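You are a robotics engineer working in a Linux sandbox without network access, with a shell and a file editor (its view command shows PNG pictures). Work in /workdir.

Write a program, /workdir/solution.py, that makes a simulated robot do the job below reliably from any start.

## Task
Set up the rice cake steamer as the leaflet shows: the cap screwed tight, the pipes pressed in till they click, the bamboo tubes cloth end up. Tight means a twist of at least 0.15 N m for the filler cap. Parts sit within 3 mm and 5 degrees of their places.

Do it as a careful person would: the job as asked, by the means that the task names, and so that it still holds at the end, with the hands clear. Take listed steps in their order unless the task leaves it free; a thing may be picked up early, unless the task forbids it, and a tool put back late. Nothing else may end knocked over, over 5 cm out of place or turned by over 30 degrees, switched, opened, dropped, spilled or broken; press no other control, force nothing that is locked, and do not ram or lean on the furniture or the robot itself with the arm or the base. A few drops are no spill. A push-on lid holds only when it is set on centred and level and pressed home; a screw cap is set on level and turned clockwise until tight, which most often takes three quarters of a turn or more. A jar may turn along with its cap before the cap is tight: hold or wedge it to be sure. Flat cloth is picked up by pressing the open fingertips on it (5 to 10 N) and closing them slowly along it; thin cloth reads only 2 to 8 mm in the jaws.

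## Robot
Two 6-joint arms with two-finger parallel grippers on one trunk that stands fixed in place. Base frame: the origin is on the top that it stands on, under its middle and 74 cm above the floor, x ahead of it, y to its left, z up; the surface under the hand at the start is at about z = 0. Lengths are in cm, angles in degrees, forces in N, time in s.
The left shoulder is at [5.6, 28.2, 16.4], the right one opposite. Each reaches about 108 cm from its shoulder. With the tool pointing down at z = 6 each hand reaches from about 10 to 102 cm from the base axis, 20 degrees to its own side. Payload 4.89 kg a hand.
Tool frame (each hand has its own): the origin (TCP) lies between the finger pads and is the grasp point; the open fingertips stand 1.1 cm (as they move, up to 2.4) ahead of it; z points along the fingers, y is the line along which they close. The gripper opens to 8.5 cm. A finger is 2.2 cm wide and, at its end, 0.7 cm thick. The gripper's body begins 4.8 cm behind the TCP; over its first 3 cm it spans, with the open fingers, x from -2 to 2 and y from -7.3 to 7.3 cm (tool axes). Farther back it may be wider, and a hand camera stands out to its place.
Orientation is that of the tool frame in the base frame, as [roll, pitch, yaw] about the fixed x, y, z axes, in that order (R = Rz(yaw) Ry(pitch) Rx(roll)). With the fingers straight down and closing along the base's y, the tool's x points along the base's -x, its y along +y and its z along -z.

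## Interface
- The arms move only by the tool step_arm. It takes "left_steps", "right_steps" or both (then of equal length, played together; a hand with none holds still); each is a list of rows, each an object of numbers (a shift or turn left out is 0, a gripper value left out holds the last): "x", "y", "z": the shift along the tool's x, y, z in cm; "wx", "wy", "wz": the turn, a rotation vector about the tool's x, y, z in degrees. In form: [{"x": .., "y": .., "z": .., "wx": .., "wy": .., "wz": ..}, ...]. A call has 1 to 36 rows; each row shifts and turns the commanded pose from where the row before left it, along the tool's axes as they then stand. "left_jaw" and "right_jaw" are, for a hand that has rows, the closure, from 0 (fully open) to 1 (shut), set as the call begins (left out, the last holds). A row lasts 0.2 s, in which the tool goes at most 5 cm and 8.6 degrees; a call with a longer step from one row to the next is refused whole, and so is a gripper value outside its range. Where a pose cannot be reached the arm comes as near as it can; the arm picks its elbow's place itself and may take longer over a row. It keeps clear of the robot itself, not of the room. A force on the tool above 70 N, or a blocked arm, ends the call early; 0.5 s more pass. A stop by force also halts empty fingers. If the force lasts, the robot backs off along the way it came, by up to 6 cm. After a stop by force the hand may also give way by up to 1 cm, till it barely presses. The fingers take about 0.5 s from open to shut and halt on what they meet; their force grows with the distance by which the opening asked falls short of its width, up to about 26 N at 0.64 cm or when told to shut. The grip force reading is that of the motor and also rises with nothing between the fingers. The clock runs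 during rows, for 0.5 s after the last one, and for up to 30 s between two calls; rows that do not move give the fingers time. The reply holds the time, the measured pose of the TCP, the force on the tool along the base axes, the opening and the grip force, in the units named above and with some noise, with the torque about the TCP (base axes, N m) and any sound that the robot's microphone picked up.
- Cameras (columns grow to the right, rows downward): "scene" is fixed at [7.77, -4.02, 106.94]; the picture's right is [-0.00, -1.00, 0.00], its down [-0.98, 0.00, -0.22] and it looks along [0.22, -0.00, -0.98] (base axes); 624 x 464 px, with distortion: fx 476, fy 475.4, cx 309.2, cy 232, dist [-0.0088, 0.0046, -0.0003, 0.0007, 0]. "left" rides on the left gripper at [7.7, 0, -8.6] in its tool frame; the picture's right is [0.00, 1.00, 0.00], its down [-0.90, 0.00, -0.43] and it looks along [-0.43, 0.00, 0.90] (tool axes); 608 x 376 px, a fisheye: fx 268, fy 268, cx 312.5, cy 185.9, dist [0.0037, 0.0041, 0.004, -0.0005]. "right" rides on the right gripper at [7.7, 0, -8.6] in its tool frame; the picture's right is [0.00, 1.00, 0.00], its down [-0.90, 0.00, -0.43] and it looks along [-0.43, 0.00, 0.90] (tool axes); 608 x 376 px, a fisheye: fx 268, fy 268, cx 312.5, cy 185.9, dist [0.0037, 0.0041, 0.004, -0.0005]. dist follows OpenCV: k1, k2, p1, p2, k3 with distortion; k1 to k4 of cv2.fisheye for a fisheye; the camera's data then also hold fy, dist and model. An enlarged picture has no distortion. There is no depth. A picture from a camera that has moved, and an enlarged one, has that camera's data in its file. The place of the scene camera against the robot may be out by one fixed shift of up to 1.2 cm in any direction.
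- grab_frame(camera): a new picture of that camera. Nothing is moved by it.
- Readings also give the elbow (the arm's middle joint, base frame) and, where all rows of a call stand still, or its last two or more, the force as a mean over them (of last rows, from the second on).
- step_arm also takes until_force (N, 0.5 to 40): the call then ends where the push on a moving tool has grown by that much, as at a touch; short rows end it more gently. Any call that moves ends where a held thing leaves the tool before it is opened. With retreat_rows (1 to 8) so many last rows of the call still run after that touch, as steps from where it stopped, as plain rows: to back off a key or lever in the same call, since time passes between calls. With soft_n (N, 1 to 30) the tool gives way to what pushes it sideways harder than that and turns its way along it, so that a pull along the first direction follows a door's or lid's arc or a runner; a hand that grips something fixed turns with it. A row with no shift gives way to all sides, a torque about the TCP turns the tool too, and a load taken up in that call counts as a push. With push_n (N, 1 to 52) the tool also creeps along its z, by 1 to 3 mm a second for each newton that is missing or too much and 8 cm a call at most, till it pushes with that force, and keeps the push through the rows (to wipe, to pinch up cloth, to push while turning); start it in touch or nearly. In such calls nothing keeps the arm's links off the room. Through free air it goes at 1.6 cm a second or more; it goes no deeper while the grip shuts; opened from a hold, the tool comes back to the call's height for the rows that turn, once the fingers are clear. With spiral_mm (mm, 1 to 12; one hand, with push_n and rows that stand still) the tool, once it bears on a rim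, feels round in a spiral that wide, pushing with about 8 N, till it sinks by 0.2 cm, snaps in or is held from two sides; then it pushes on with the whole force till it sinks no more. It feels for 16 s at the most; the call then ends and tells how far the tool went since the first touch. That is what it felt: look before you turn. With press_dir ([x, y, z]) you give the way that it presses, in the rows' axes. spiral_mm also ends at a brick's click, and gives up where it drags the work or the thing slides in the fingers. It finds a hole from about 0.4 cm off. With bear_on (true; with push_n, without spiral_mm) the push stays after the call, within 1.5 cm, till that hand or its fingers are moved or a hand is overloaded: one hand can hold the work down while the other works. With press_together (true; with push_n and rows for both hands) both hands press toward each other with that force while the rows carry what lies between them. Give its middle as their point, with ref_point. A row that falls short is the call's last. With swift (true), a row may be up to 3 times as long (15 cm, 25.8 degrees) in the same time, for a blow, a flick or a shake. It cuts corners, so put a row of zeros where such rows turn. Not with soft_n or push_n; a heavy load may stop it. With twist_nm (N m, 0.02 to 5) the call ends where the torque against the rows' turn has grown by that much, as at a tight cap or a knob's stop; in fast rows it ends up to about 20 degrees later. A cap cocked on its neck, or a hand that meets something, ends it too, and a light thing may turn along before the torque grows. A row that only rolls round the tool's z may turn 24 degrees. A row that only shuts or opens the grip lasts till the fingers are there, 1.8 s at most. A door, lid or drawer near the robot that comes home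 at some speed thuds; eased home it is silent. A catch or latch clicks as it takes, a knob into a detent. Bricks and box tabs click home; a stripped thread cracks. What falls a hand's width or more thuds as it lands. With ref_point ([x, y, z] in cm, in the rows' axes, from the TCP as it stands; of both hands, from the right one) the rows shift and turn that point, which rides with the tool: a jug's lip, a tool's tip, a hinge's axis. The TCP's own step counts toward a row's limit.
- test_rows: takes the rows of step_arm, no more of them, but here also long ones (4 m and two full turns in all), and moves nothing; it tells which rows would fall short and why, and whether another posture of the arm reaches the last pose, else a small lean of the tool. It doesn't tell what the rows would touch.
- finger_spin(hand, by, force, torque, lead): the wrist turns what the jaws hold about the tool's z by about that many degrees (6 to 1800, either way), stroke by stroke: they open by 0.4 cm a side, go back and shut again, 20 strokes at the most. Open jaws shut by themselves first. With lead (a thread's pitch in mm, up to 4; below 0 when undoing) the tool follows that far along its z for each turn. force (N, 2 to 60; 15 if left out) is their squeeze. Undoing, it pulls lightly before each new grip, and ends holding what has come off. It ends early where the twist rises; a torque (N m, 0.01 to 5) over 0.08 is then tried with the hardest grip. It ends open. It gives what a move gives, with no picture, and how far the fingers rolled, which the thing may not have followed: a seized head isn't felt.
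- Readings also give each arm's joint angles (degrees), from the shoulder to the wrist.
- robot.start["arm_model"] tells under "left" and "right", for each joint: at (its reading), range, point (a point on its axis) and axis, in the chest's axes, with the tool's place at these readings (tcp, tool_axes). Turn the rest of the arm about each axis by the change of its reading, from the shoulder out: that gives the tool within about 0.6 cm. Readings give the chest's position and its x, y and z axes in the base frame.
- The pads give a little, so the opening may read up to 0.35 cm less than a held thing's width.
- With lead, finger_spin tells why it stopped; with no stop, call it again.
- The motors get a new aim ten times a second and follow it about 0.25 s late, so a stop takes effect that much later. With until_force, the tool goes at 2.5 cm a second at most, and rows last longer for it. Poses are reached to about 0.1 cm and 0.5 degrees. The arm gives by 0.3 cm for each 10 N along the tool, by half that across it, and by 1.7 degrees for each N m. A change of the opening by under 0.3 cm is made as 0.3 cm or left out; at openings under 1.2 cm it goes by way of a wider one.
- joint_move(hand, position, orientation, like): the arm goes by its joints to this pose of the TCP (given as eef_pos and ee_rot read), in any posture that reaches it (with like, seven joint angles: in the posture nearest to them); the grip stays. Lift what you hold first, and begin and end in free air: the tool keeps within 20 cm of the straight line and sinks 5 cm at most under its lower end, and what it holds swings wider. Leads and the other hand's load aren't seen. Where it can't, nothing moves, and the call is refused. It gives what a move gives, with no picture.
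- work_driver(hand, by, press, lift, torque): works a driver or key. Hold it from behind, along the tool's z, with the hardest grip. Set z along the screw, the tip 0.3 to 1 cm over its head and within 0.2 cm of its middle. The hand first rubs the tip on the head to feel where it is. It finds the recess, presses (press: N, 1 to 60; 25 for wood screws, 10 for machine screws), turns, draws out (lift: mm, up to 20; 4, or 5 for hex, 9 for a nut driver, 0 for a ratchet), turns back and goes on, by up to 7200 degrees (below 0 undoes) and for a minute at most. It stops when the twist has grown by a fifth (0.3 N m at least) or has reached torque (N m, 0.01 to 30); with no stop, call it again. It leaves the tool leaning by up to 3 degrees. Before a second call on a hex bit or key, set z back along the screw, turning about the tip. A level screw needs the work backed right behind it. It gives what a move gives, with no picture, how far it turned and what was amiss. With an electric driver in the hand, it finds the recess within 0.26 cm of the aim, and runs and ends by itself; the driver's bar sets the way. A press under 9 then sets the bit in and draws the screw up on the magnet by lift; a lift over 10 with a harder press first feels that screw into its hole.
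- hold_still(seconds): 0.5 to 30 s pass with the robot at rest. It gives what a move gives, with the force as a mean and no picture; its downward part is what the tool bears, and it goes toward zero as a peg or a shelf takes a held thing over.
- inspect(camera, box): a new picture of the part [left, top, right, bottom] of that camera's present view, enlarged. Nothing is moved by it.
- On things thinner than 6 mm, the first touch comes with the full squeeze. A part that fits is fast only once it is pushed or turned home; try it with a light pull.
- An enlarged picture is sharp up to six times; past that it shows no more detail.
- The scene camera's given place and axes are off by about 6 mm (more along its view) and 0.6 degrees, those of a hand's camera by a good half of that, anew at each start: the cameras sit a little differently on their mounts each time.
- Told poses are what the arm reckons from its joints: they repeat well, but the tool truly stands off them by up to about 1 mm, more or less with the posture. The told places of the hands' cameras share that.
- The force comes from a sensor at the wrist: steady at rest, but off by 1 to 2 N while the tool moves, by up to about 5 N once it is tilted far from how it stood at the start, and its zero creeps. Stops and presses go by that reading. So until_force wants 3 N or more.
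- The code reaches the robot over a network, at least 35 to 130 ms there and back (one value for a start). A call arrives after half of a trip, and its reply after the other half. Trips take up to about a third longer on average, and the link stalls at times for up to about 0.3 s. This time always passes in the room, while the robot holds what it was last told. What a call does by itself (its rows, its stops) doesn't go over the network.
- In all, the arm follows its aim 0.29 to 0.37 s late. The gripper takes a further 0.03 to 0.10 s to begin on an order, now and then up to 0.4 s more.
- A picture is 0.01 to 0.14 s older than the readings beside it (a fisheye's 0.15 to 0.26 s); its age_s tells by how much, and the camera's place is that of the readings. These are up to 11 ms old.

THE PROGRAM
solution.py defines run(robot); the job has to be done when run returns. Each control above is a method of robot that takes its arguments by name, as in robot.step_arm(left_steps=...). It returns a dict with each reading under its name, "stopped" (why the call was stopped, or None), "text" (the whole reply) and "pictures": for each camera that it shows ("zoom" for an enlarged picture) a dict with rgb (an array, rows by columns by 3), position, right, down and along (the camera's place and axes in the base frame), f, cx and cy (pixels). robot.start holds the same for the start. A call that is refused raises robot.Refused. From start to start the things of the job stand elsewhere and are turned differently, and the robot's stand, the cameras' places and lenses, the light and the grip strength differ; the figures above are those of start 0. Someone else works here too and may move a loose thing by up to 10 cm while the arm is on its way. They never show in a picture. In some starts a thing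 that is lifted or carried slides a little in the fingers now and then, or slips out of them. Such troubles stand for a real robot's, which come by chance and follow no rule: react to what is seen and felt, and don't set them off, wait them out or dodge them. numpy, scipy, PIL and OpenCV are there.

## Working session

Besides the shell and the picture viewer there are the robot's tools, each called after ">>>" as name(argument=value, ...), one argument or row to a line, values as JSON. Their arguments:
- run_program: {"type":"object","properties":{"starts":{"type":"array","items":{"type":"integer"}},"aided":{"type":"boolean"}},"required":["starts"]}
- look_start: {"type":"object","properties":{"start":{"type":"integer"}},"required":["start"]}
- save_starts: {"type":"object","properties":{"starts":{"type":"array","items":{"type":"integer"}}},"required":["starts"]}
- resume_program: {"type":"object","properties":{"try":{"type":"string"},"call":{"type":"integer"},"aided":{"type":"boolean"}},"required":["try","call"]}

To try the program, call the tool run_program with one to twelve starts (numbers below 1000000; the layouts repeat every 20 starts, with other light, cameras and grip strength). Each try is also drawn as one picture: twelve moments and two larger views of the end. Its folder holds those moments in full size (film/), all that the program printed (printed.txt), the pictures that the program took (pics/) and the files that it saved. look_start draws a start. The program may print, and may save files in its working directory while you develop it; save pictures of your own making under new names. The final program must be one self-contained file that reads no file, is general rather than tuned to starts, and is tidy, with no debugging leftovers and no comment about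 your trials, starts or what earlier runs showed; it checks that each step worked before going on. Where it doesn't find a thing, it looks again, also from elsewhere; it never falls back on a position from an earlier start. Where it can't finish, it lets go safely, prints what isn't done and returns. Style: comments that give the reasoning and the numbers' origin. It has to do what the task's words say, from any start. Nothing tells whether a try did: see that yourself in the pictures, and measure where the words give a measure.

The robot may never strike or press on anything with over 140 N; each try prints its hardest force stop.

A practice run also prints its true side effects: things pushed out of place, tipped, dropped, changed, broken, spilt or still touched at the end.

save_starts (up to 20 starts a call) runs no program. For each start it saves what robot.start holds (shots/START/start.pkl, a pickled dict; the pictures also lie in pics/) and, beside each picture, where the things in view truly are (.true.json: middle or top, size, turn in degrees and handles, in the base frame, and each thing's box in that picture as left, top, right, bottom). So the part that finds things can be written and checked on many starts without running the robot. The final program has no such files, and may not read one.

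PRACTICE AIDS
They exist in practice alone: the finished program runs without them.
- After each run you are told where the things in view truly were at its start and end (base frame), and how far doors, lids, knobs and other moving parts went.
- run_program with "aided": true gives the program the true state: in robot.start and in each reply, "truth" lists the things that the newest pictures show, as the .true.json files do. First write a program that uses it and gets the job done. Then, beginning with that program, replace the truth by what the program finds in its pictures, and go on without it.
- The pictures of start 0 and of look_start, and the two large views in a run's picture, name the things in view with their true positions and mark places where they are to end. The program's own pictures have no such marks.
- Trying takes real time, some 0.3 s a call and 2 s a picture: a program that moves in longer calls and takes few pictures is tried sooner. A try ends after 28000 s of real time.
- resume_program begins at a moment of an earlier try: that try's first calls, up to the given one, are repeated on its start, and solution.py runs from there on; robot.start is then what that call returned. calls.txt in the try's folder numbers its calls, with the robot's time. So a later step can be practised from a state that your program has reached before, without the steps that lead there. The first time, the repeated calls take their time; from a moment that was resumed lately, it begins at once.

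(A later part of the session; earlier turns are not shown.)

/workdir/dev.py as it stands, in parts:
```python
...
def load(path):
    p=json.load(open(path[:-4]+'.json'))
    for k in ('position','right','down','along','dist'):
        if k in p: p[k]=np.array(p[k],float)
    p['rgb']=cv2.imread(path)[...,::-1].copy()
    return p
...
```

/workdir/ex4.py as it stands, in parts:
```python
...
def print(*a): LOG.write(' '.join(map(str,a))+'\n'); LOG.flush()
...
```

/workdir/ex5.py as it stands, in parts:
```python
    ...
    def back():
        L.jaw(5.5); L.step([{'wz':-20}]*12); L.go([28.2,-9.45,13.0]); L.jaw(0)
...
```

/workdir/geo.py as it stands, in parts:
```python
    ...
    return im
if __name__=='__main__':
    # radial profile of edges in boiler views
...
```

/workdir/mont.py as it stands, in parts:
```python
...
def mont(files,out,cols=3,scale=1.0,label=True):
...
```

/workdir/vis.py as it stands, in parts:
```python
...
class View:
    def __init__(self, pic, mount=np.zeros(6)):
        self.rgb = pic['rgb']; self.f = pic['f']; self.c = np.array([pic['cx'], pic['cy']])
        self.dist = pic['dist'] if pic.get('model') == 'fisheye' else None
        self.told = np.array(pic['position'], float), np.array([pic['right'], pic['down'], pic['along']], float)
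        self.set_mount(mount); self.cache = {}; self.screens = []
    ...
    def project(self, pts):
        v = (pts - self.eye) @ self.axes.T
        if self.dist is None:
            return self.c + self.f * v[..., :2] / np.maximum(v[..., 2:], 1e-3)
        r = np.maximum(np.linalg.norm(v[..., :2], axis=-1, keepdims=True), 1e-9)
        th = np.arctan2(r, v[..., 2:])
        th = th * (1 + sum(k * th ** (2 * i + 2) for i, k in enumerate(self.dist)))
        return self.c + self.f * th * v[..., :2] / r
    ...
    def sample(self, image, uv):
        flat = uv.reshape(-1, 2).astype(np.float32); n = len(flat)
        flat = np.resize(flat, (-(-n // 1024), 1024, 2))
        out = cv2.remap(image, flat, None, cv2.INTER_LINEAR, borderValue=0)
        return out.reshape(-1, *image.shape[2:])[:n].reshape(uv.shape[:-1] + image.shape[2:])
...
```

View /workdir/view/a.png

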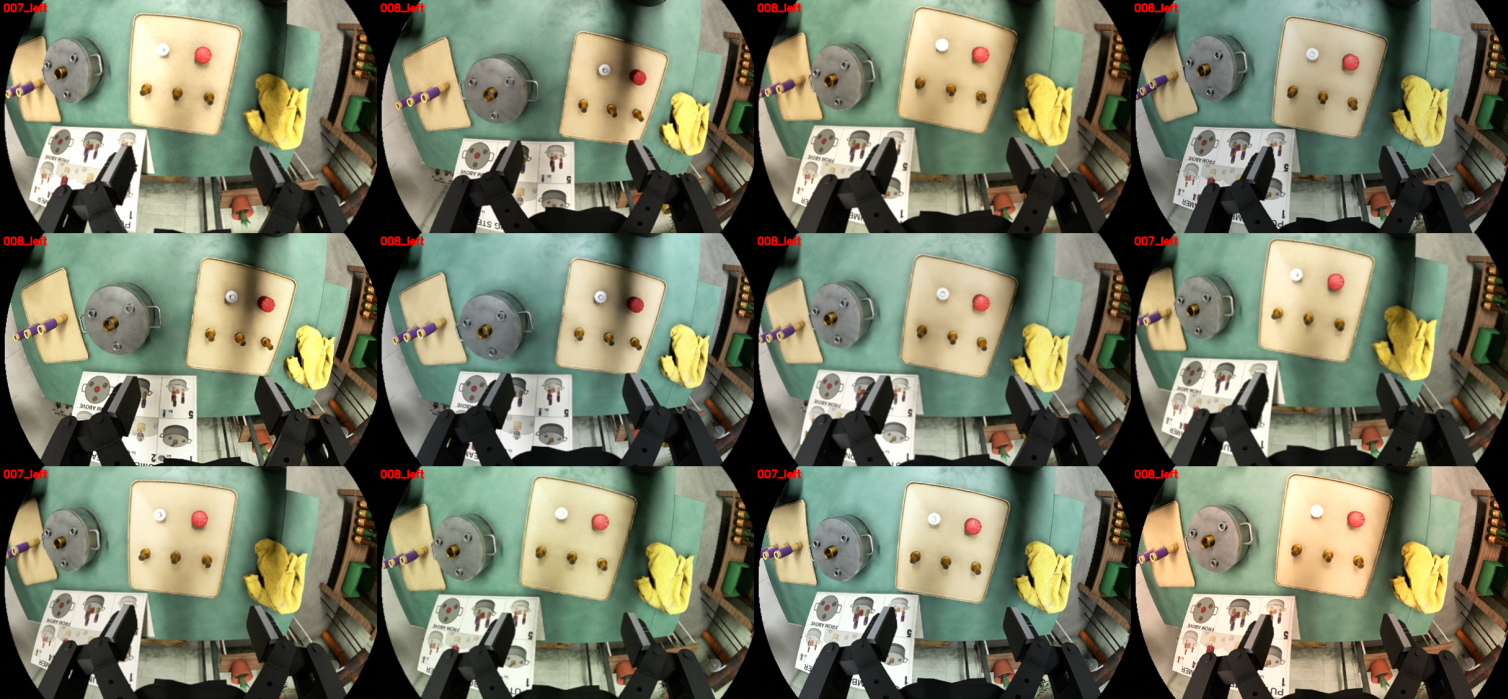

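```bash
cd /workdir; cat > data.py <<'EOF'
import json,glob,numpy as np
from dev import load
STARTS=[21,22,23,24,25,27,28,29,30,31,32,33]
def survey(s):
    d=f'runs/012_start{s}'; N=json.load(open(d+'/notes.json'))
    P=[p for p in sorted(glob.glob(d+'/pics/*.png')) if not p.split('/')[-1].startswith('000')]
    T={}
    for tag,t,_ in N:
        for o in t:
            L=T.setdefault(o['name'],[])
            if not any(np.linalg.norm(np.subtract(o['centre'],q['centre']))<1 for q in L): L.append(o)
    return [(n[0],p) for n,p in zip(N,P)],T
EOF
cat > col.py <<'EOF'
from data import *; from vis import *
np.set_printoptions(precision=2,suppress=True,linewidth=200)
for s in STARTS:
    P,T=survey(s); out=[]
    for tag,p in P:
        if tag not in 'LR': continue
        v=View(load(p)); 
        def c(pts):
            rgb=v.sample(v.rgb.astype(np.float32),v.project(np.array(pts,float))); l=np.log(rgb+10)
            return np.array([np.median(l[:,0]-l[:,1]),np.median(l[:,2]-l[:,1])])
        a=np.linspace(0,6.28,20); ring=np.c_[np.cos(a),np.sin(a),0*a]
        def top(n,r,z,k=0): q=np.array(T[n][k]['centre']); q[2]=z; return q+r*ring
        w=c(top('tin boiler',3.5,8.6))
        if tag=='L':
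            out+=['w',w,'sieve',c(top('filler sieve',0.8,2.6))-w,'cap',c(top('filler cap',1,3.8))-w,'pipe',c(top('steam pipe',0.9,2.5))-w,'tray',c(top('filler sieve',3.5,0.4))-w]
        else: out+=['wR',w,'cloth',c(top('bamboo tube',0.3,6.0,0))-w,'table',c(top('tin boiler',14,0)[7:13])-w]
    print(s,*out)
EOF
python3 col.py
```

```text
21 wR [-0.01 -0.01] cloth [ 0.1  -0.33] table [-0.18 -0.07] w [ 0.02 -0.07] sieve [-0.02  0.07] cap [0.82 0.02] pipe [ 0.32 -0.92] tray [ 0.03 -0.13]
22 wR [ 0.12 -0.1 ] cloth [0.34 0.21] table [-0.17 -0.06] w [ 0.03 -0.06] sieve [-0.    0.05] cap [ 1.07 -0.02] pipe [ 0.4  -0.96] tray [ 0.12 -0.25]
23 wR [ 0.01 -0.07] cloth [ 0.12 -0.35] table [-0.17 -0.08] w [ 0.04 -0.11] sieve [-0.04  0.11] cap [0.82 0.02] pipe [ 0.28 -0.7 ] tray [ 0.06 -0.15]
24 wR [ 0.01 -0.02] cloth [ 0.08 -0.31] table [-0.16 -0.06] w [-0.02 -0.02] sieve [0.01 0.03] cap [0.8  0.03] pipe [ 0.35 -1.03] tray [ 0.08 -0.15]
25 wR [-0.02 -0.06] cloth [0.27 0.22] table [-0.17 -0.05] w [ 0.01 -0.08] sieve [-0.01  0.05] cap [ 1.05 -0.01] pipe [ 0.39 -1.02] tray [ 0.11 -0.25]
27 wR [-0.05  0.04] cloth [0.29 0.2 ] table [-0.18 -0.06] w [-0.04  0.  ] sieve [0.02 0.02] cap [ 1.06 -0.02] pipe [ 0.33 -0.7 ] tray [ 0.13 -0.24]
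28 wR [-0.04  0.01] cloth [0.21 0.31] table [-0.18 -0.06] w [-0.01 -0.03] sieve [0.01 0.02] cap [0.91 0.  ] pipe [ 0.36 -0.94] tray [ 0.09 -0.17]
29 wR [-0.06  0.02] cloth [ 0.14 -0.37] table [-0.18 -0.07] w [ 0.  -0.1] sieve [-0.    0.08] cap [0.78 0.04] pipe [ 0.24 -0.63] tray [ 0.07 -0.1 ]
30 wR [-0.04  0.01] cloth [ 0.28 -0.39] table [-0.14 -0.06] w [ 0.   -0.08] sieve [0.01 0.06] cap [0.9  0.01] pipe [ 0.24 -0.55] tray [ 0.06 -0.1 ]
31 wR [ 0.   -0.04] cloth [ 0.08 -0.29] table [-0.17 -0.07] w [-0.03 -0.11] sieve [0.02 0.07] cap [0.68 0.03] pipe [ 0.31 -0.87] tray [ 0.07 -0.11]
32 wR [-0.02  0.01] cloth [ 0.28 -0.34] table [-0.17 -0.06] w [-0.04 -0.01] sieve [0.01 0.01] cap [0.78 0.02] pipe [ 0.34 -0.82] tray [ 0.08 -0.15]
33 wR [ 0.05 -0.03] cloth [ 0.27 -0.58] table [-0.14 -0.07] w [ 0.12 -0.12] sieve [-0.12  0.09] cap [0.55 0.02] pipe [ 0.33 -1.  ] tray [-0.   -0.12]
```

```bash
cd /workdir; python3 - <<'EOF'
from data import *; from mont import mont
import cv2
P,T=survey(33); Q,_=survey(27)
print(P)
mont([P[k][1] for k in (2,6,7,8,9,10)]+[Q[k][1] for k in (2,6,7,8,9,11)],'view/a.png',6,0.45)
im=cv2.imread(Q[10][1]); cv2.imwrite('view/b.png',cv2.resize(im,None,fx=1.6,fy=1.6,interpolation=cv2.INTER_CUBIC))
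EOF
```

```text
[('R', 'runs/012_start33/pics/004_right.png'), ('Rz', 'runs/012_start33/pics/005_zoom.png'), ('tube', 'runs/012_start33/pics/006_zoom.png'), ('tube', 'runs/012_start33/pics/007_zoom.png'), ('L', 'runs/012_start33/pics/008_left.png'), ('Lz', 'runs/012_start33/pics/009_zoom.png'), ('filler sieve', 'runs/012_start33/pics/010_zoom.png'), ('filler cap', 'runs/012_start33/pics/011_zoom.png'), ('steam pipe', 'runs/012_start33/pics/012_zoom.png'), ('cal', 'runs/012_start33/pics/014_zoom.png'), ('cal', 'runs/012_start33/pics/017_zoom.png'), ('cal', 'runs/012_start33/pics/020_zoom.png')]
```

View /workdir/view/a.png

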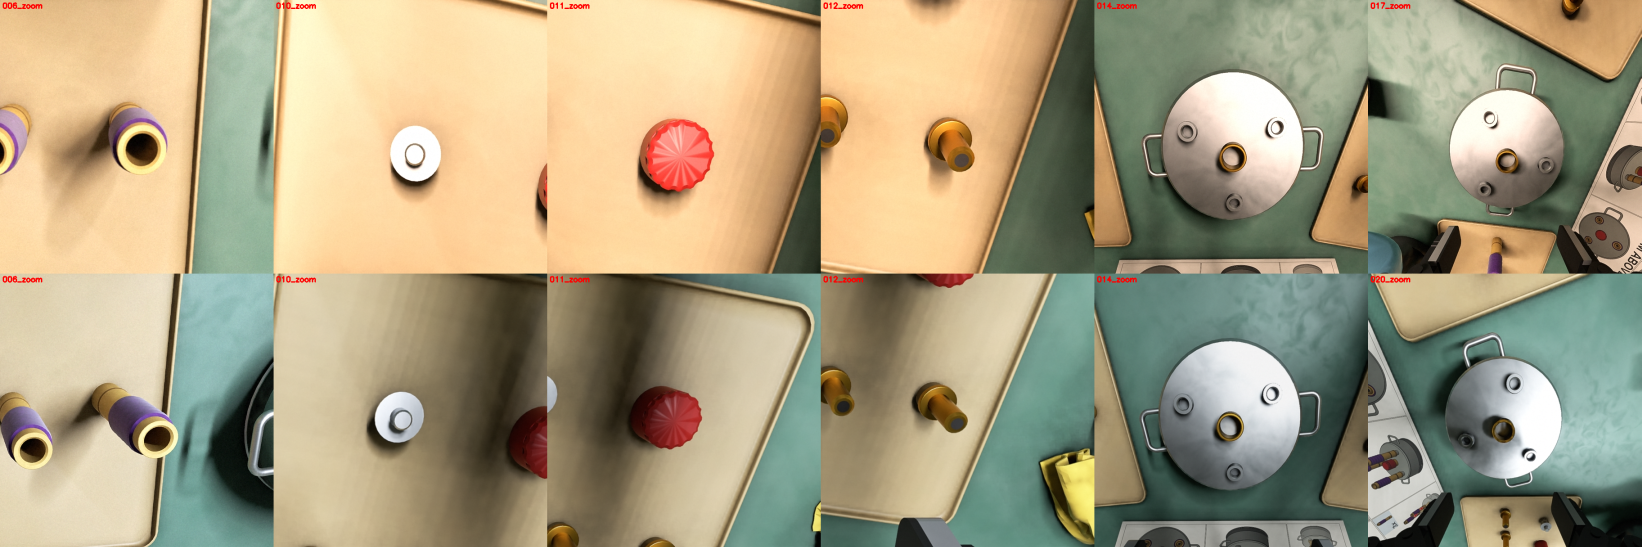

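View /workdir/view/b.png

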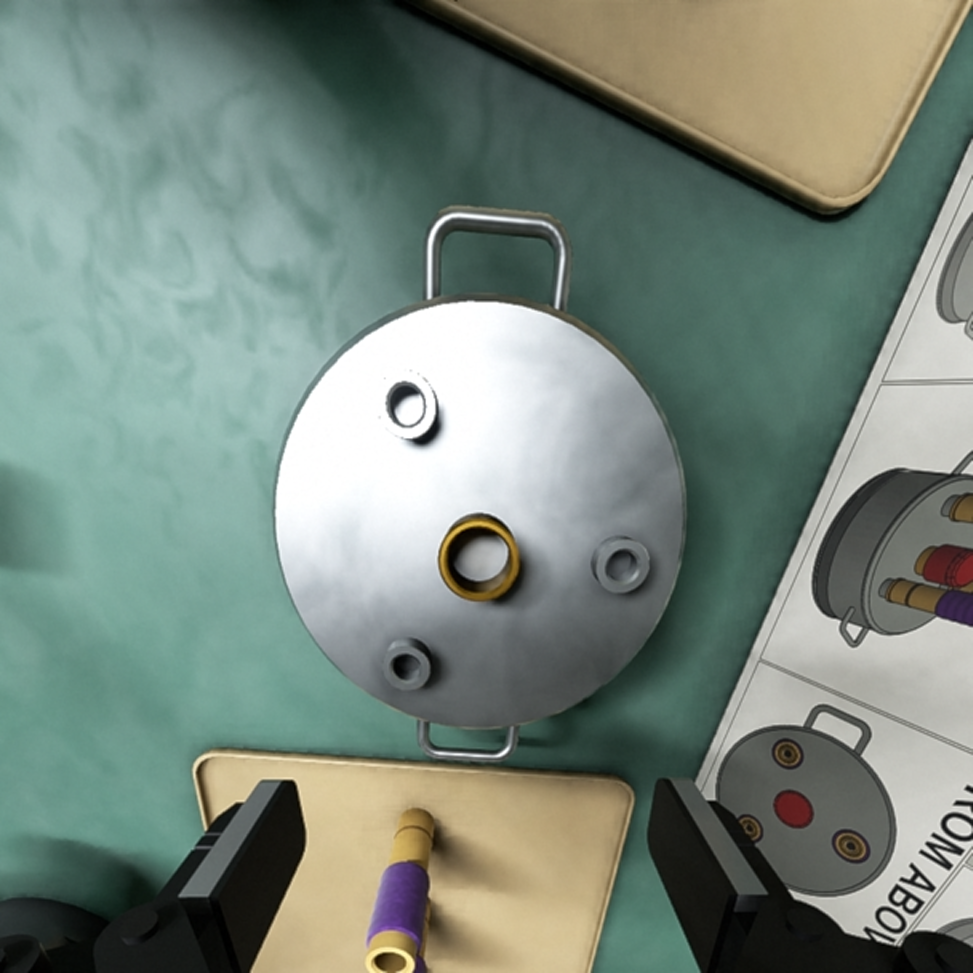

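```bash
cd /workdir; cat > p1_vision.py <<'EOF'
import cv2
import numpy as np
from scipy.optimize import least_squares
from scipy.spatial.transform import Rotation

UP = np.array([0.0, 0.0, 1.0])
LEVEL = np.eye(3)


def turn(degrees):
    """The matrix of a rotation vector."""
    return Rotation.from_rotvec(degrees, degrees=True).as_matrix()


def turn_between(start, end):
    """The rotation vector that takes one orientation to another, in the first one's axes."""
    return Rotation.from_matrix(start.T @ end).as_rotvec(degrees=True)


def swing(a, b):
    """The least rotation that lays the unit vector a along b."""
    axis = np.cross(a, b)
    sine = np.linalg.norm(axis)
    return turn(axis / max(sine, 1e-9) * np.degrees(np.arctan2(sine, a @ b)))


def heading(degrees):
    """The level unit vector that points this way."""
    return turn(degrees * UP)[:, 0]


def bearing(vector):
    return np.degrees(np.arctan2(vector[1], vector[0]))


def wrap(degrees, period=360):
    return (degrees + period / 2) % period - period / 2


def at_height(point, z):
    return np.array([point[0], point[1], z], float)


def apart(a, b):
    """The distance between two points as seen from above."""
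    return np.hypot(a[0] - b[0], a[1] - b[1])


def grid(reach, step):
    """Level shifts that cover a disc."""
    line = np.arange(-round(reach / step), round(reach / step) + 1) * step
    shifts = np.array([(x, y, 0) for x in line for y in line])
    return shifts[np.linalg.norm(shifts, axis=1) <= reach + step / 2]


# ---------------------------------------------------------------------------------------------
# Shapes. Everything in the kit is round, so a list of (radius, height) corners describes it.

class Shape:
    """A turned piece. Each corner of its outside and its bore draws a rim in a picture, unless it
    is listed as plain; marks are rims that only colour draws."""

    def __init__(self, outer, bore=(), marks=(), plain=()):
        self.outer = np.array(outer, float)
        self.bore = np.array(bore, float).reshape(-1, 2)
        self.rims = [corner for corner in [*outer, *bore, *marks] if corner not in plain]
        self.radius = self.outer[:, 0].max()
        self.height = self.outer[-1, 1]

    def contains(self, pts):
        """Which points lie in the material; a thin skin is spared so no edge hides itself."""
        r, z = np.hypot(pts[..., 0], pts[..., 1]), pts[..., 2]
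        inside = r < np.interp(z, self.outer[:, 1], self.outer[:, 0], left=0, right=0) - 0.015
        if len(self.bore):
            inside &= r > np.interp(z, self.bore[:, 1], self.bore[:, 0], left=-1, right=-1) + 0.015
        return inside

    def edges(self, eye):
        """Points and tangents of the rims, and of the walls' outlines as seen from the eye."""
        pts, tangents = [], []
        for r, z in self.rims:
            a = np.linspace(0, 2 * np.pi, int(np.clip(36 * r, 28, 110)), endpoint=False)
            pts.append(np.c_[r * np.cos(a), r * np.sin(a), np.full_like(a, z)])
            tangents.append(np.c_[-np.sin(a), np.cos(a), 0 * a])
        away = np.hypot(eye[0], eye[1])
        for (r, z0), (r1, z1) in zip(self.outer, self.outer[1:]):
            if r == r1 and z1 - z0 > 0.5 and away > 2 * r:
                z = np.arange(z0 + 0.1, z1 - 0.05, max(0.17, (z1 - z0) / 16))
                for side in (-1, 1):
                    foot = r * heading(bearing(eye) + side * np.degrees(np.arccos(r / away)))
                    pts.append(foot + z[:, None] * UP)
                    tangents.append(np.tile(UP, (len(z), 1)))
        return np.vstack(pts), np.vstack(tangents)


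class Body:
    """Shapes with parallel axes, each at its offset, placed at p and turned by R."""

    def __init__(self, pieces, p, R=LEVEL):
        self.pieces, self.p, self.R = pieces, np.array(p, float), np.array(R, float)
        self.score = 0.0

    def moved(self, shift=0, R=LEVEL):
        return Body(self.pieces, self.p + shift, R @ self.R)

    def point(self, height):
        return self.p + height * self.R[:, 2]

    def tilt(self):
        return np.degrees(np.arccos(np.clip(self.R[2, 2], -1, 1)))

    def contains(self, pts):
        local = (pts - self.p) @ self.R
        return np.any([shape.contains(local - offset) for shape, offset in self.pieces], 0)

    def edges(self, eye):
        local = (eye - self.p) @ self.R
        found = [(*shape.edges(local - offset), offset) for shape, offset in self.pieces]
        pts = np.vstack([pts + offset for pts, _, offset in found])
        return pts @ self.R.T + self.p, np.vstack([t for _, t, _ in found]) @ self.R.T


class Gripper:
    """The room that a gripper takes up, a little generously; it hides what lies behind it."""

    def __init__(self, p, R, width):
        self.p, self.R, self.width = p, R, width

    def contains(self, pts):
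        x, y, z = np.moveaxis((pts - self.p) @ self.R, -1, 0)
        x, y = np.abs(x), np.abs(y) - self.width / 2
        # The pads are 2.2 wide and reach from 1.4 behind the TCP to 2.4 ahead of it; behind them
        # the linkage widens toward the body, which begins 4.8 back.
        fingers = (x < np.where(z > -1.2, 1.2, 2.1)) & (z < 2.45) & (y > 0) & (y < 2.9 - 0.7 * z)
        return (z > -16) & (fingers | (z < -4.5) & (x < 3) & (y < 7.5 - self.width / 2))


# ---------------------------------------------------------------------------------------------
# Pictures

class View:
    """A picture of a hand camera, with the things that may stand in the line of sight."""

    SIGHT_STEPS = np.geomspace(0.08, 25, 60)

    def __init__(self, picture, mount, screens=()):
        self.rgb, self.f = picture['rgb'], picture['f']
        self.centre = np.array([picture['cx'], picture['cy']])
        self.fisheye = picture['dist'] if picture.get('model') == 'fisheye' else None
        self.told_eye = np.array(picture['position'], float)
        self.told_axes = np.array([picture[k] for k in ('right', 'down', 'along')], float)
        self.screens, self.tensors = list(screens), {}
        self.set_mount(mount)

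    def set_mount(self, mount):
        """Corrects the told pose by a shift and a turn, both in the camera's own axes."""
        self.eye = self.told_eye + mount[:3] @ self.told_axes
        self.axes = turn(mount[3:]) @ self.told_axes

    def project(self, pts):
        v = (pts - self.eye) @ self.axes.T
        if self.fisheye is None:
            return self.centre + self.f * v[..., :2] / np.maximum(v[..., 2:], 1e-3)
        r = np.maximum(np.linalg.norm(v[..., :2], axis=-1, keepdims=True), 1e-9)
        angle = np.minimum(np.arctan2(r, v[..., 2:]), 1.6)
        angle = angle * (1 + sum(k * angle ** (2 * i + 2) for i, k in enumerate(self.fisheye)))
        return self.centre + self.f * angle * v[..., :2] / r

    def scale(self, point):
        """Pixels to a centimetre at this point."""
        ray = point - self.eye
        return self.f / max(ray @ self.axes[2] if self.fisheye is None else np.linalg.norm(ray), 1)

    def shows(self, pts, screens=()):
        """Which points are in the picture with nothing known in front of them."""
        uv = self.project(pts)
        seen = ((uv > 3) & (uv < np.array(self.rgb.shape[1::-1]) - 4)).all(-1)
        rays = self.eye - pts
        length = np.linalg.norm(rays, axis=-1, keepdims=True)
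        steps = np.minimum(self.SIGHT_STEPS, length - 1) / length
        sight = pts[:, None] + rays[:, None] * steps[..., None]
        for screen in [*screens, *self.screens]:
            seen &= ~screen.contains(sight).any(1)
        return seen

    def outline(self, body):
        """The body's edges that this picture should show."""
        pts, tangents = body.edges(self.eye)
        seen = self.shows(pts, [body])
        return pts[seen], tangents[seen]

    @staticmethod
    def sample(image, uv):
        flat = uv.reshape(-1, 2).astype(np.float32)
        rows = np.resize(flat, (len(flat) // 1024 + 1, 1024, 2))     # remap takes no long lists
        values = cv2.remap(image, rows, None, cv2.INTER_LINEAR, borderValue=0)
        return values.reshape(-1, 3)[:len(flat)].reshape(*uv.shape[:-1], 3)

    def colours(self, pts):
        """Log colours: a shadow adds the same to all three, so their differences are the hue."""
        return np.log(self.sample(self.rgb.astype(np.float32), self.project(pts)) + 10)

    def contrast(self, uv, normal, blur):
        """How much the picture changes along these normals and across them. Taken from the log
        of all three colours, it is the same in light and shade and for either sign."""
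        blur = round(max(blur, 0.8) * 2) / 2
        if blur not in self.tensors:
            image = np.log(cv2.GaussianBlur(self.rgb.astype(np.float32), (0, 0), blur) + 20)
            gx, gy = (cv2.Sobel(image, cv2.CV_32F, *k, scale=blur / 8) for k in ((1, 0), (0, 1)))
            self.tensors[blur] = np.dstack([g.mean(2) for g in (gx * gx, gx * gy, gy * gy)])
        xx, xy, yy = np.moveaxis(self.sample(self.tensors[blur], uv), -1, 0)
        nx, ny = normal[..., 0], normal[..., 1]
        along = xx * nx * nx + 2 * xy * nx * ny + yy * ny * ny
        return np.sqrt(np.maximum(along, 0)), np.sqrt(np.maximum(xx + yy - along, 0))

    def normals(self, pts, tangents):
        uv = self.project(pts)
        step = self.project(pts + 0.01 * tangents) - uv
        return uv, step[..., ::-1] * [1, -1] / (np.linalg.norm(step, axis=-1, keepdims=True) + 1e-12)

    def support(self, pts, tangents, slack):
        """Near 1 where the picture has edges within slack of these, near 0 for chance."""
        blur = slack * self.scale(pts.reshape(-1, 3).mean(0))
        along, across = self.contrast(*self.normals(pts, tangents), blur)
        return ((along - across) / (along + across + FAINT)).mean(-1)

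    def nearest_edges(self, pts, tangents, reach):
        """For each point the best edge within reach across it: pixel, normal and weight."""
        uv, normal = self.normals(pts, tangents)
        span = max(reach * self.scale(pts.mean(0)), 1.5)
        s = np.linspace(-span, span, 21)
        along, across = self.contrast(uv[:, None] + s[:, None] * normal[:, None],
                                      normal[:, None], span / 5)
        strength = np.maximum(along - across, 0)
        peaks = (along[:, 1:-1] >= along[:, :-2]) & (along[:, 1:-1] > along[:, 2:])
        merit = peaks * np.sqrt(strength[:, 1:-1]) * np.exp(-(s[1:-1] / span) ** 2)
        i, k = np.arange(len(uv)), merit.argmax(1) + 1
        low, top, high = along[i, k - 1], along[i, k], along[i, k + 1]
        between = np.clip(0.5 * (low - high) / (low - 2 * top + high - 1e-9), -0.5, 0.5)
        weight = (merit.max(1) > 0) * strength[i, k] / (strength[i, k] + FAINT)
        return uv + (s[k] + between * (s[1] - s[0]))[:, None] * normal, normal, weight


FAINT = 0.02        # contrast of a step of 5 %, a few times the cameras' grain
FEW_POINTS = 25     # with fewer edge points in sight, a picture says nothing about a body


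def score(view, body):
    """How well the picture bears out a body at exactly this pose."""
    pts, tangents = view.outline(body)
    return view.support(pts, tangents, 0.03) if len(pts) >= FEW_POINTS else 0.0


def search(view, bodies, shifts, slack):
    """The best of these bodies at the best of these shifts."""
    best, top = bodies[0].moved(), 0.0
    for body in bodies:
        pts, tangents = view.outline(body)
        if len(pts) >= FEW_POINTS:
            every = len(pts) // 200 + 1
            scores = view.support(pts[::every] + shifts[:, None], tangents[::every], slack)
            if scores.max() > top:
                best, top = body.moved(shifts[scores.argmax()]), scores.max()
    best.score = top
    return best


def fit(views, body, play, axes=LEVEL, pivot=0.0, mount_play=None, reaches=(0.3, 0.15, 0.08, 0.06)):
    """Draws a body onto the edges in the views. play is how far it may be expected to shift
    along the three axes and turn about them, at the height pivot; with mount_play the camera's
    mount is found as well. Returns the body and that mount."""
    play = np.r_[play, np.zeros(6) if mount_play is None else mount_play]
    free, centre = play > 0, body.point(pivot)

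    def unpack(x):
        full = np.zeros(12)
        full[free] = x * play[free]
        if mount_play is not None:
            for view in views:
                view.set_mount(full[6:])
        return axes @ full[:3], turn(axes @ full[3:6]), full[6:]

    def posed(x):
        shift, R, _ = unpack(x)
        return body.moved(shift + (R - LEVEL) @ (body.p - centre), R)

    def misses(x, matches):
        # An edge is good to 0.02 cm; as neighbours err alike, a picture counts as 40 points.
        shift, R, _ = unpack(x)
        out = [x]
        for view, arms, uv, normal, weight in matches:
            miss = ((view.project(arms @ R.T + centre + shift) - uv) * normal).sum(1)
            miss /= 0.02 * view.scale(centre)
            robust = np.sign(miss) * 1.5 * np.sqrt(np.log1p((miss / 1.5) ** 2))
            out.append(robust * weight * np.sqrt(40 / len(miss)))
        return np.concatenate(out)

    x = np.zeros(free.sum())
    for reach in reaches:
        now, (shift, R, _), matches = posed(x), unpack(x), []
        for view in views:
            pts, tangents = view.outline(now)
            if len(pts) >= FEW_POINTS:
                arms = (pts - centre - shift) @ R
                matches.append((view, arms, *view.nearest_edges(pts, tangents, reach)))
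        x = least_squares(misses, x, args=(matches,), xtol=1e-4, ftol=1e-4).x
    found = posed(x)
    found.score = np.mean([score(view, found) for view in views])
    return found, unpack(x)[2]
EOF
cat > geo2.py <<'EOF'
from p1_vision import *; from data import *; import time,pickle
np.set_printoptions(precision=3,suppress=True,linewidth=200)
def boiler(g):
    lidr,lidz,nr,nb,nz,sr,sb,sc,sz,ring,sd=g
    LID=Shape([(9.0,7.7),(9.0,8.1),(lidr,lidz)],plain=[(9.0,7.7),(9.0,8.1)])
    NECK=Shape([(nr,lidz),(nr,nz)],[(nb,lidz),(nb,nz)],plain=[(nb,lidz)])
    SOCK=Shape([(sr,lidz),(sr,sz)],[(sb,lidz+.1),(sb,sz-sd),(sc,sz)],plain=[(sb,lidz+.1),(sb,sz-sd)])
    return [(LID,np.zeros(3)),(NECK,np.zeros(3))]+[(SOCK,ring*heading(a)) for a in (0,120,240)]
g=np.array([8.7,8.6,1.6,1.26,10.9,1.1,0.65,0.78,9.7,6.0,0.13])
S={}
for s in STARTS:
    P,T=survey(s); t=T['tin boiler'][0]
    S[s]=([View(load(p),np.zeros(6)) for tag,p in P if tag=='cal'],t)
def fitall(g):
    out={}
    for s,(vs,t) in S.items():
        for v in vs: v.set_mount(np.zeros(6))
        b=Body(boiler(g),at_height(t['centre'],0),turn((t['yaw']+90)*UP))
        b,m=fit(vs,b,[1,1,0,0,0,5],mount_play=[.3,.3,.4,.4,.4,.4],reaches=(0.8,0.5,0.3,0.15,0.1,0.08))
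        out[s]=b,m
    return out
if __name__=='__main__':
  for it in range(3):
    t0=time.time(); F=fitall(g)
    if it in(0,2):
      for s,(b,m) in F.items(): print(s,b.p[:2]-S[s][1]['centre'][:2],round(bearing(b.R[:,0])-S[s][1]['yaw']-90,2),m,round(b.score,2))
    print('mean mount',np.mean([m for b,m in F.values()],0),time.time()-t0)
    # geometry step with per-start nuisance eliminated
    A=[];Y=[]
    for s,(b,m) in F.items():
        J=[];r=[]
        for v in S[s][0]:
            v.set_mount(m); P,T=b.edges(v.eye); k=v.shows(P,[b]); uv,n,w=v.nearest_edges(P[k],T[k],0.1)
            def res(gg,dp=np.zeros(3),dm=np.zeros(6)):
                Q=Body(boiler(gg),b.p+[dp[0],dp[1],0],turn(dp[2]*UP)@b.R).edges(v.eye)[0]
                if len(Q)!=len(P): return None
                v.set_mount(m+dm); o=((v.project(Q[k])-uv)*n).sum(1); v.set_mount(m); return o
            r0=res(g); cols=[]
            for j in range(len(g)):
                for h in(1e-5,-1e-5):
                    o=res(g+h*np.eye(len(g))[j])
                    if o is not None: cols.append((o-r0)/h); break
                else: cols.append(r0*0)
            cols+=[(res(g,dp=1e-5*e)-r0)/1e-5 for e in np.eye(3)]+[(res(g,dm=1e-5*e)-r0)/1e-5 for e in np.eye(6)]
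            ww=w/np.sqrt(1+(r0/0.6)**2)/0.4*np.sqrt(100/len(r0)); J.append(np.array(cols).T*ww[:,None]); r.append(r0*ww)
        pr=np.zeros((6,len(g)+9)); pr[:,-6:]=np.eye(6)/0.3
        J=np.vstack(J+[pr]); r=np.r_[np.concatenate(r),m/0.3]; Q,_=np.linalg.qr(J[:,len(g):])
        A.append(J[:,:len(g)]-Q@(Q.T@J[:,:len(g)])); Y.append(r-Q@(Q.T@r))
    A=np.vstack(A+[np.eye(len(g))/0.2]); Y=np.r_[np.concatenate(Y),np.zeros(len(g))]
    g=g-np.linalg.lstsq(A,Y,rcond=None)[0]; print('g',g,'\nsd',np.sqrt(np.diag(np.linalg.inv(A.T@A))))
  pickle.dump({s:m for s,(b,m) in F.items()},open('mounts.pkl','wb'))
EOF
python3 geo2.py
```

```text
21 [0.057 0.021] -0.29 [ 0.121 -0.019  0.77  -0.451  0.126  0.061] 0.6
22 [ 0.023 -0.077] 0.15 [ 0.048  0.149 -0.936 -0.044  0.805  0.403] 0.57
23 [ 0.05  -0.184] 0.72 [-0.043  0.136 -0.173  0.263  0.632  0.293] 0.51
24 [-0.036 -0.053] 0.04 [-0.243 -0.401 -0.51   0.179 -0.112 -0.089] 0.62
25 [-0.034 -0.245] -0.1 [-0.267  0.1    0.536 -0.587  0.1   -0.017] 0.45
27 [-0.072  0.013] -0.0 [ 0.175  0.182 -0.104 -0.02  -0.23  -0.055] 0.62
28 [-0.001  0.03 ] 0.17 [-0.158  0.018  0.367  0.156 -0.019 -0.017] 0.61
29 [0.015 0.08 ] -0.51 [ 0.073  0.201 -0.085 -0.078 -0.387 -0.181] 0.59
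30 [ 0.003 -0.143] 0.01 [ 0.142 -0.207 -0.043  1.08   0.34   0.193] 0.54
31 [-0.066 -0.006] 0.02 [ 0.247 -0.257 -0.296 -0.562 -0.142 -0.048] 0.61
32 [-0.034 -0.049] 0.17 [-0.164  0.074 -0.347  0.053  0.22   0.101] 0.62
33 [-0.044 -0.01 ] 0.27 [-0.187 -0.35  -0.172 -0.055 -0.162 -0.108] 0.62
mean mount [-0.021 -0.031 -0.083 -0.006  0.098  0.045] 6.864428758621216
g [ 8.713  8.548  1.593  1.264 10.794  1.101  0.65   0.758  9.661  6.01   0.13 ] 
sd [0.008 0.071 0.002 0.002 0.071 0.002 0.2   0.002 0.071 0.006 0.2  ]
mean mount [-0.06  -0.098 -0.087  0.092  0.035  0.008] 3.8594300746917725
g [ 8.721  8.509  1.589  1.267 10.732  1.1    0.65   0.742  9.633  6.015  0.13 ] 
sd [0.008 0.071 0.002 0.002 0.071 0.002 0.2   0.002 0.071 0.006 0.2  ]
21 [0.059 0.001] -0.23 [ 0.163 -0.05   0.79  -0.444  0.227  0.111] 0.6
22 [-0.061 -0.021] 0.02 [-0.234 -0.008 -1.     0.082  0.282  0.101] 0.6
23 [ 0.06  -0.238] -0.09 [-0.26   0.201 -0.1   -0.075  0.159  0.044] 0.47
24 [-0.028 -0.055] 0.11 [-0.224 -0.465 -0.483  0.254 -0.087 -0.076] 0.62
25 [-0.054 -0.236] 0.11 [-0.255  0.05   0.511 -0.488  0.09  -0.008] 0.46
27 [ 0.047 -0.103] 0.05 [ 0.015 -0.26  -0.2    0.97  -0.316 -0.112] 0.57
28 [0.003 0.022] 0.26 [-0.147 -0.019  0.4    0.178  0.003 -0.01 ] 0.61
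29 [0.021 0.065] -0.4 [ 0.121  0.151 -0.076 -0.017 -0.294 -0.128] 0.59
30 [-0.043 -0.027] -0.41 [0.167 0.054 0.02  0.525 0.197 0.115] 0.6
31 [-0.062 -0.018] 0.07 [ 0.28  -0.288 -0.265 -0.554 -0.074 -0.034] 0.61
32 [-0.026 -0.056] 0.21 [-0.143  0.03  -0.319  0.094  0.263  0.111] 0.62
33 [-0.033 -0.011] 0.28 [-0.172 -0.432 -0.152  0.064 -0.146 -0.09 ] 0.62
mean mount [-0.057 -0.086 -0.073  0.049  0.025  0.002] 3.651589870452881
g [ 8.725  8.485  1.588  1.268 10.691  1.098  0.65   0.732  9.614  6.015  0.13 ] 
sd [0.008 0.071 0.002 0.002 0.071 0.002 0.2   0.002 0.071 0.006 0.2  ]
```

```bash
cd /workdir; python3 - <<'EOF'
from data import *; from mont import mont
import cv2
a=cv2.imread('runs/007_start0/pics/140_zoom.png')[20:230,90:440]
b=cv2.imread('runs/007_start0/pics/126_zoom.png')[130:340,60:410]
c=cv2.imread('runs/005_start0/pics/022_zoom.png')[60:270,130:480]
d=cv2.imread('runs/005_start0/pics/003_right.png')[30:170,350:583]; d=cv2.resize(d,(350,210),interpolation=cv2.INTER_CUBIC)
mont([a,b,c,d],'view/a.png',2,2)
EOF
```

```text
(no output)
```

View /workdir/view/a.png

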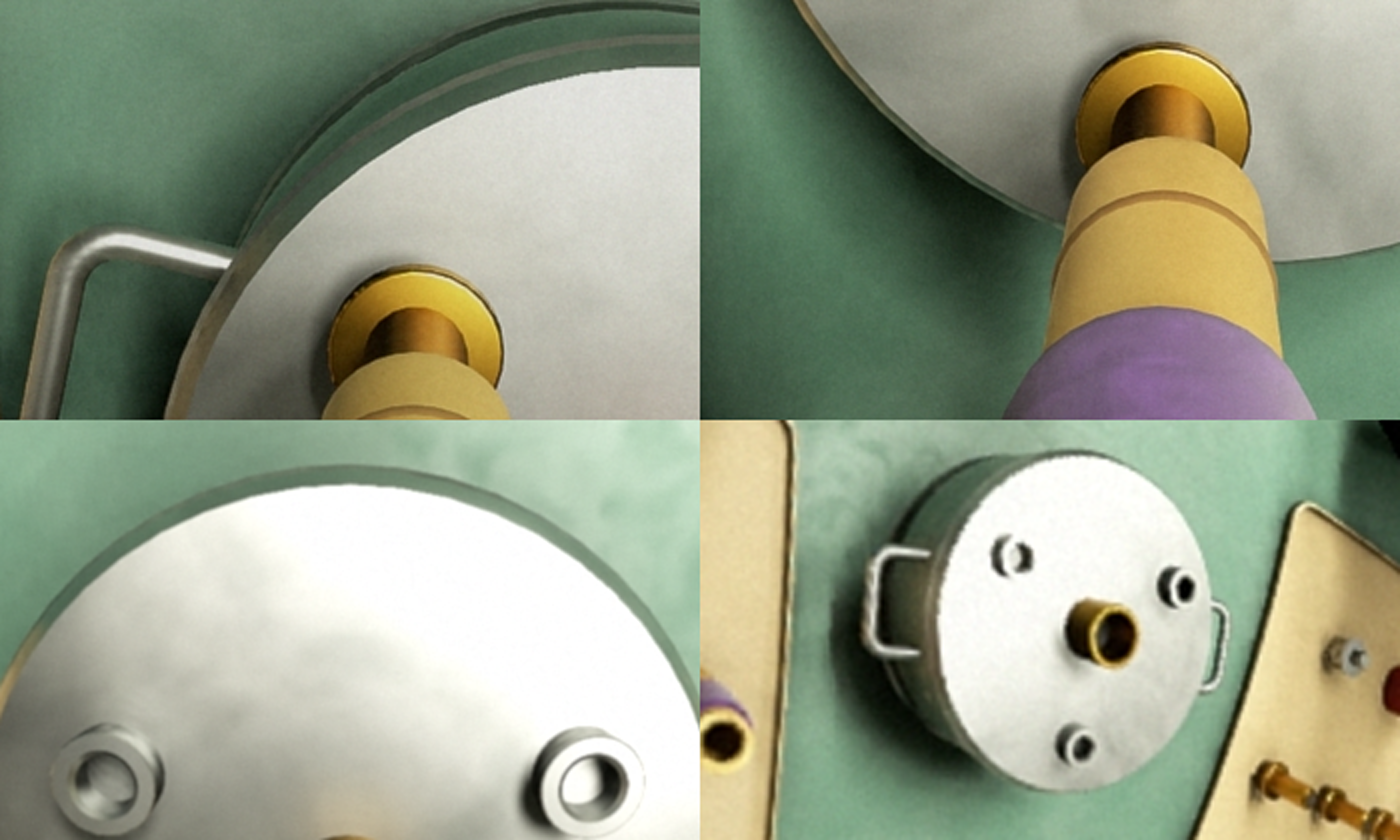

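```bash
cd /workdir; python3 - <<'EOF'
s=open('p1_vision.py').read()
s=s.replace('''def fit(views, body, play, axes=LEVEL, pivot=0.0, mount_play=None, reaches=(0.3, 0.15, 0.08, 0.06)):
    """Draws a body onto the edges in the views. play is how far it may be expected to shift
    along the three axes and turn about them, at the height pivot; with mount_play the camera's
    mount is found as well. Returns the body and that mount."""''','''def fit(views, body, play, axes=LEVEL, pivot=0.0, seeds=None, mount_play=None):
    """Draws a body onto the edges in the views. play is how far it may be expected to shift
    along the three axes and turn about them, at the height pivot. Seeds are first guesses, one
    to a view. With mount_play the camera's mount is found too. Returns body and mount."""''')
s=s.replace('''    for reach in reaches:
        now, (shift, R, _), matches = posed(x), unpack(x), []
        for view in views:
            pts, tangents = view.outline(now)
            if len(pts) >= FEW_POINTS:
                arms = (pts - centre - shift) @ R
                matches.append((view, arms, *view.nearest_edges(pts, tangents, reach)))
        x = least_squares(misses, x, args=(matches,), xtol=1e-4, ftol=1e-4).x
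''','''    guesses = seeds or [body] * len(views)
    for reach in (0.2, 0.14, 0.1, 0.07):
        matches = []
        for view, guess in zip(views, guesses):
            pts, tangents = view.outline(guess)
            if len(pts) >= FEW_POINTS:
                arms = (pts - guess.p) @ guess.R @ body.R.T + body.p - centre
                matches.append((view, arms, *view.nearest_edges(pts, tangents, reach)))
        x = least_squares(misses, x, args=(matches,), xtol=1e-4, ftol=1e-4).x
        guesses = [posed(x)] * len(views)
''')
open('p1_vision.py','w').write(s)
s=open('geo2.py').read()
s=s.replace("sz,ring,sd=g","sz,ring,br,bz=g; sd=0.13").replace("[(9.0,7.7),(9.0,8.1),(lidr,lidz)],plain=[(9.0,7.7),(9.0,8.1)]","[(br,7.7),(br,bz),(lidr,lidz)],plain=[(br,7.7)]")
s=s.replace("g=np.array([8.7,8.6,1.6,1.26,10.9,1.1,0.65,0.78,9.7,6.0,0.13])","g=np.array([8.72,8.5,1.59,1.265,10.75,1.1,0.65,0.74,9.62,6.0,9.0,7.95])")
s=s.replace("        b,m=fit(vs,b,[1,1,0,0,0,5],mount_play=[.3,.3,.4,.4,.4,.4],reaches=(0.8,0.5,0.3,0.15,0.1,0.08))",
"""        seeds=[]
        for v in vs:
            q=search(v,[b.moved(z*UP) for z in (-1,-.5,0,.5,1)],grid(1.2,0.15),0.1); seeds.append(fit([v],q,[.5,.5,.5,.5,.5,2],pivot=9)[0])
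        b,m=fit(vs,b,[1,1,0,0,0,5],seeds=seeds,mount_play=[.3,.3,.4,.4,.4,.4])""")
open('geo2.py','w').write(s)
EOF
python3 geo2.py
```

```text
21 [0.063 0.002] -0.26 [ 0.161 -0.052  0.802 -0.439  0.221  0.117] 0.59
22 [-0.056 -0.02 ] -0.0 [-0.238 -0.009 -0.973  0.072  0.271  0.098] 0.6
23 [ 0.116 -0.039] 0.15 [-0.344  0.351  0.09  -0.052 -0.042 -0.066] 0.61
24 [-0.025 -0.056] 0.08 [-0.231 -0.462 -0.451  0.23  -0.107 -0.083] 0.61
25 [ 0.03  -0.045] -0.07 [-0.323  0.059  0.694 -0.072  0.023 -0.027] 0.61
27 [-0.06 -0.  ] 0.05 [ 0.177  0.16  -0.013 -0.065 -0.229 -0.071] 0.61
28 [0.007 0.02 ] 0.25 [-0.146 -0.032  0.42   0.196  0.007 -0.005] 0.61
29 [0.031 0.067] -0.43 [ 0.108  0.154 -0.026 -0.046 -0.328 -0.157] 0.59
30 [-0.049 -0.   ] -0.38 [0.154 0.154 0.105 0.285 0.119 0.093] 0.6
31 [-0.053 -0.019] 0.04 [ 0.282 -0.297 -0.234 -0.546 -0.074 -0.024] 0.6
32 [-0.021 -0.057] 0.17 [-0.141  0.029 -0.287  0.077  0.27   0.109] 0.61
33 [-0.031 -0.012] 0.25 [-0.175 -0.42  -0.121  0.015 -0.153 -0.101] 0.6
mean mount [-0.06  -0.03   0.    -0.029 -0.002 -0.01 ] 7.226048707962036
g [ 8.727  8.522  1.59   1.269 10.728  1.098  0.65   0.73   9.646  6.008  9.103  7.763] 
sd [0.007 0.067 0.002 0.002 0.067 0.002 0.2   0.002 0.067 0.006 0.014 0.072]
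mean mount [-0.061 -0.039 -0.024  0.012 -0.003 -0.02 ] 5.172333478927612
g [ 8.726  8.523  1.589  1.27  10.713  1.096  0.65   0.725  9.647  6.009  9.141  7.704] 
sd [0.007 0.067 0.002 0.002 0.067 0.002 0.2   0.002 0.067 0.005 0.009 0.069]
21 [0.065 0.001] -0.24 [ 0.152 -0.045  0.805 -0.459  0.199  0.083] 0.59
22 [-0.056 -0.024] -0.01 [-0.238  0.002 -0.998  0.063  0.271  0.093] 0.6
23 [ 0.113 -0.033] 0.08 [-0.357  0.362  0.048 -0.061 -0.072 -0.084] 0.61
24 [-0.026 -0.056] 0.1 [-0.226 -0.467 -0.488  0.26  -0.096 -0.078] 0.62
25 [ 0.035 -0.047] -0.09 [-0.324  0.052  0.676 -0.04   0.02  -0.034] 0.61
27 [-0.062 -0.001] 0.05 [ 0.177  0.169 -0.056 -0.055 -0.221 -0.078] 0.61
28 [0.008 0.02 ] 0.26 [-0.145 -0.016  0.394  0.177  0.003 -0.014] 0.61
29 [0.026 0.067] -0.43 [ 0.111  0.179 -0.056 -0.084 -0.315 -0.16 ] 0.59
30 [-0.051  0.005] -0.42 [0.138 0.165 0.066 0.285 0.085 0.057] 0.61
31 [-0.056 -0.021] 0.0 [ 0.272 -0.27  -0.254 -0.593 -0.088 -0.066] 0.6
32 [-0.019 -0.058] 0.18 [-0.143  0.027 -0.313  0.099  0.263  0.093] 0.62
33 [-0.027 -0.015] 0.27 [-0.174 -0.425 -0.146  0.05  -0.158 -0.08 ] 0.61
mean mount [-0.063 -0.022 -0.027 -0.03  -0.009 -0.022] 5.033251523971558
g [ 8.731  8.498  1.589  1.27  10.691  1.095  0.65   0.723  9.63   6.011  9.146  7.715] 
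sd [0.007 0.067 0.002 0.002 0.067 0.002 0.2   0.002 0.067 0.005 0.008 0.068]
```

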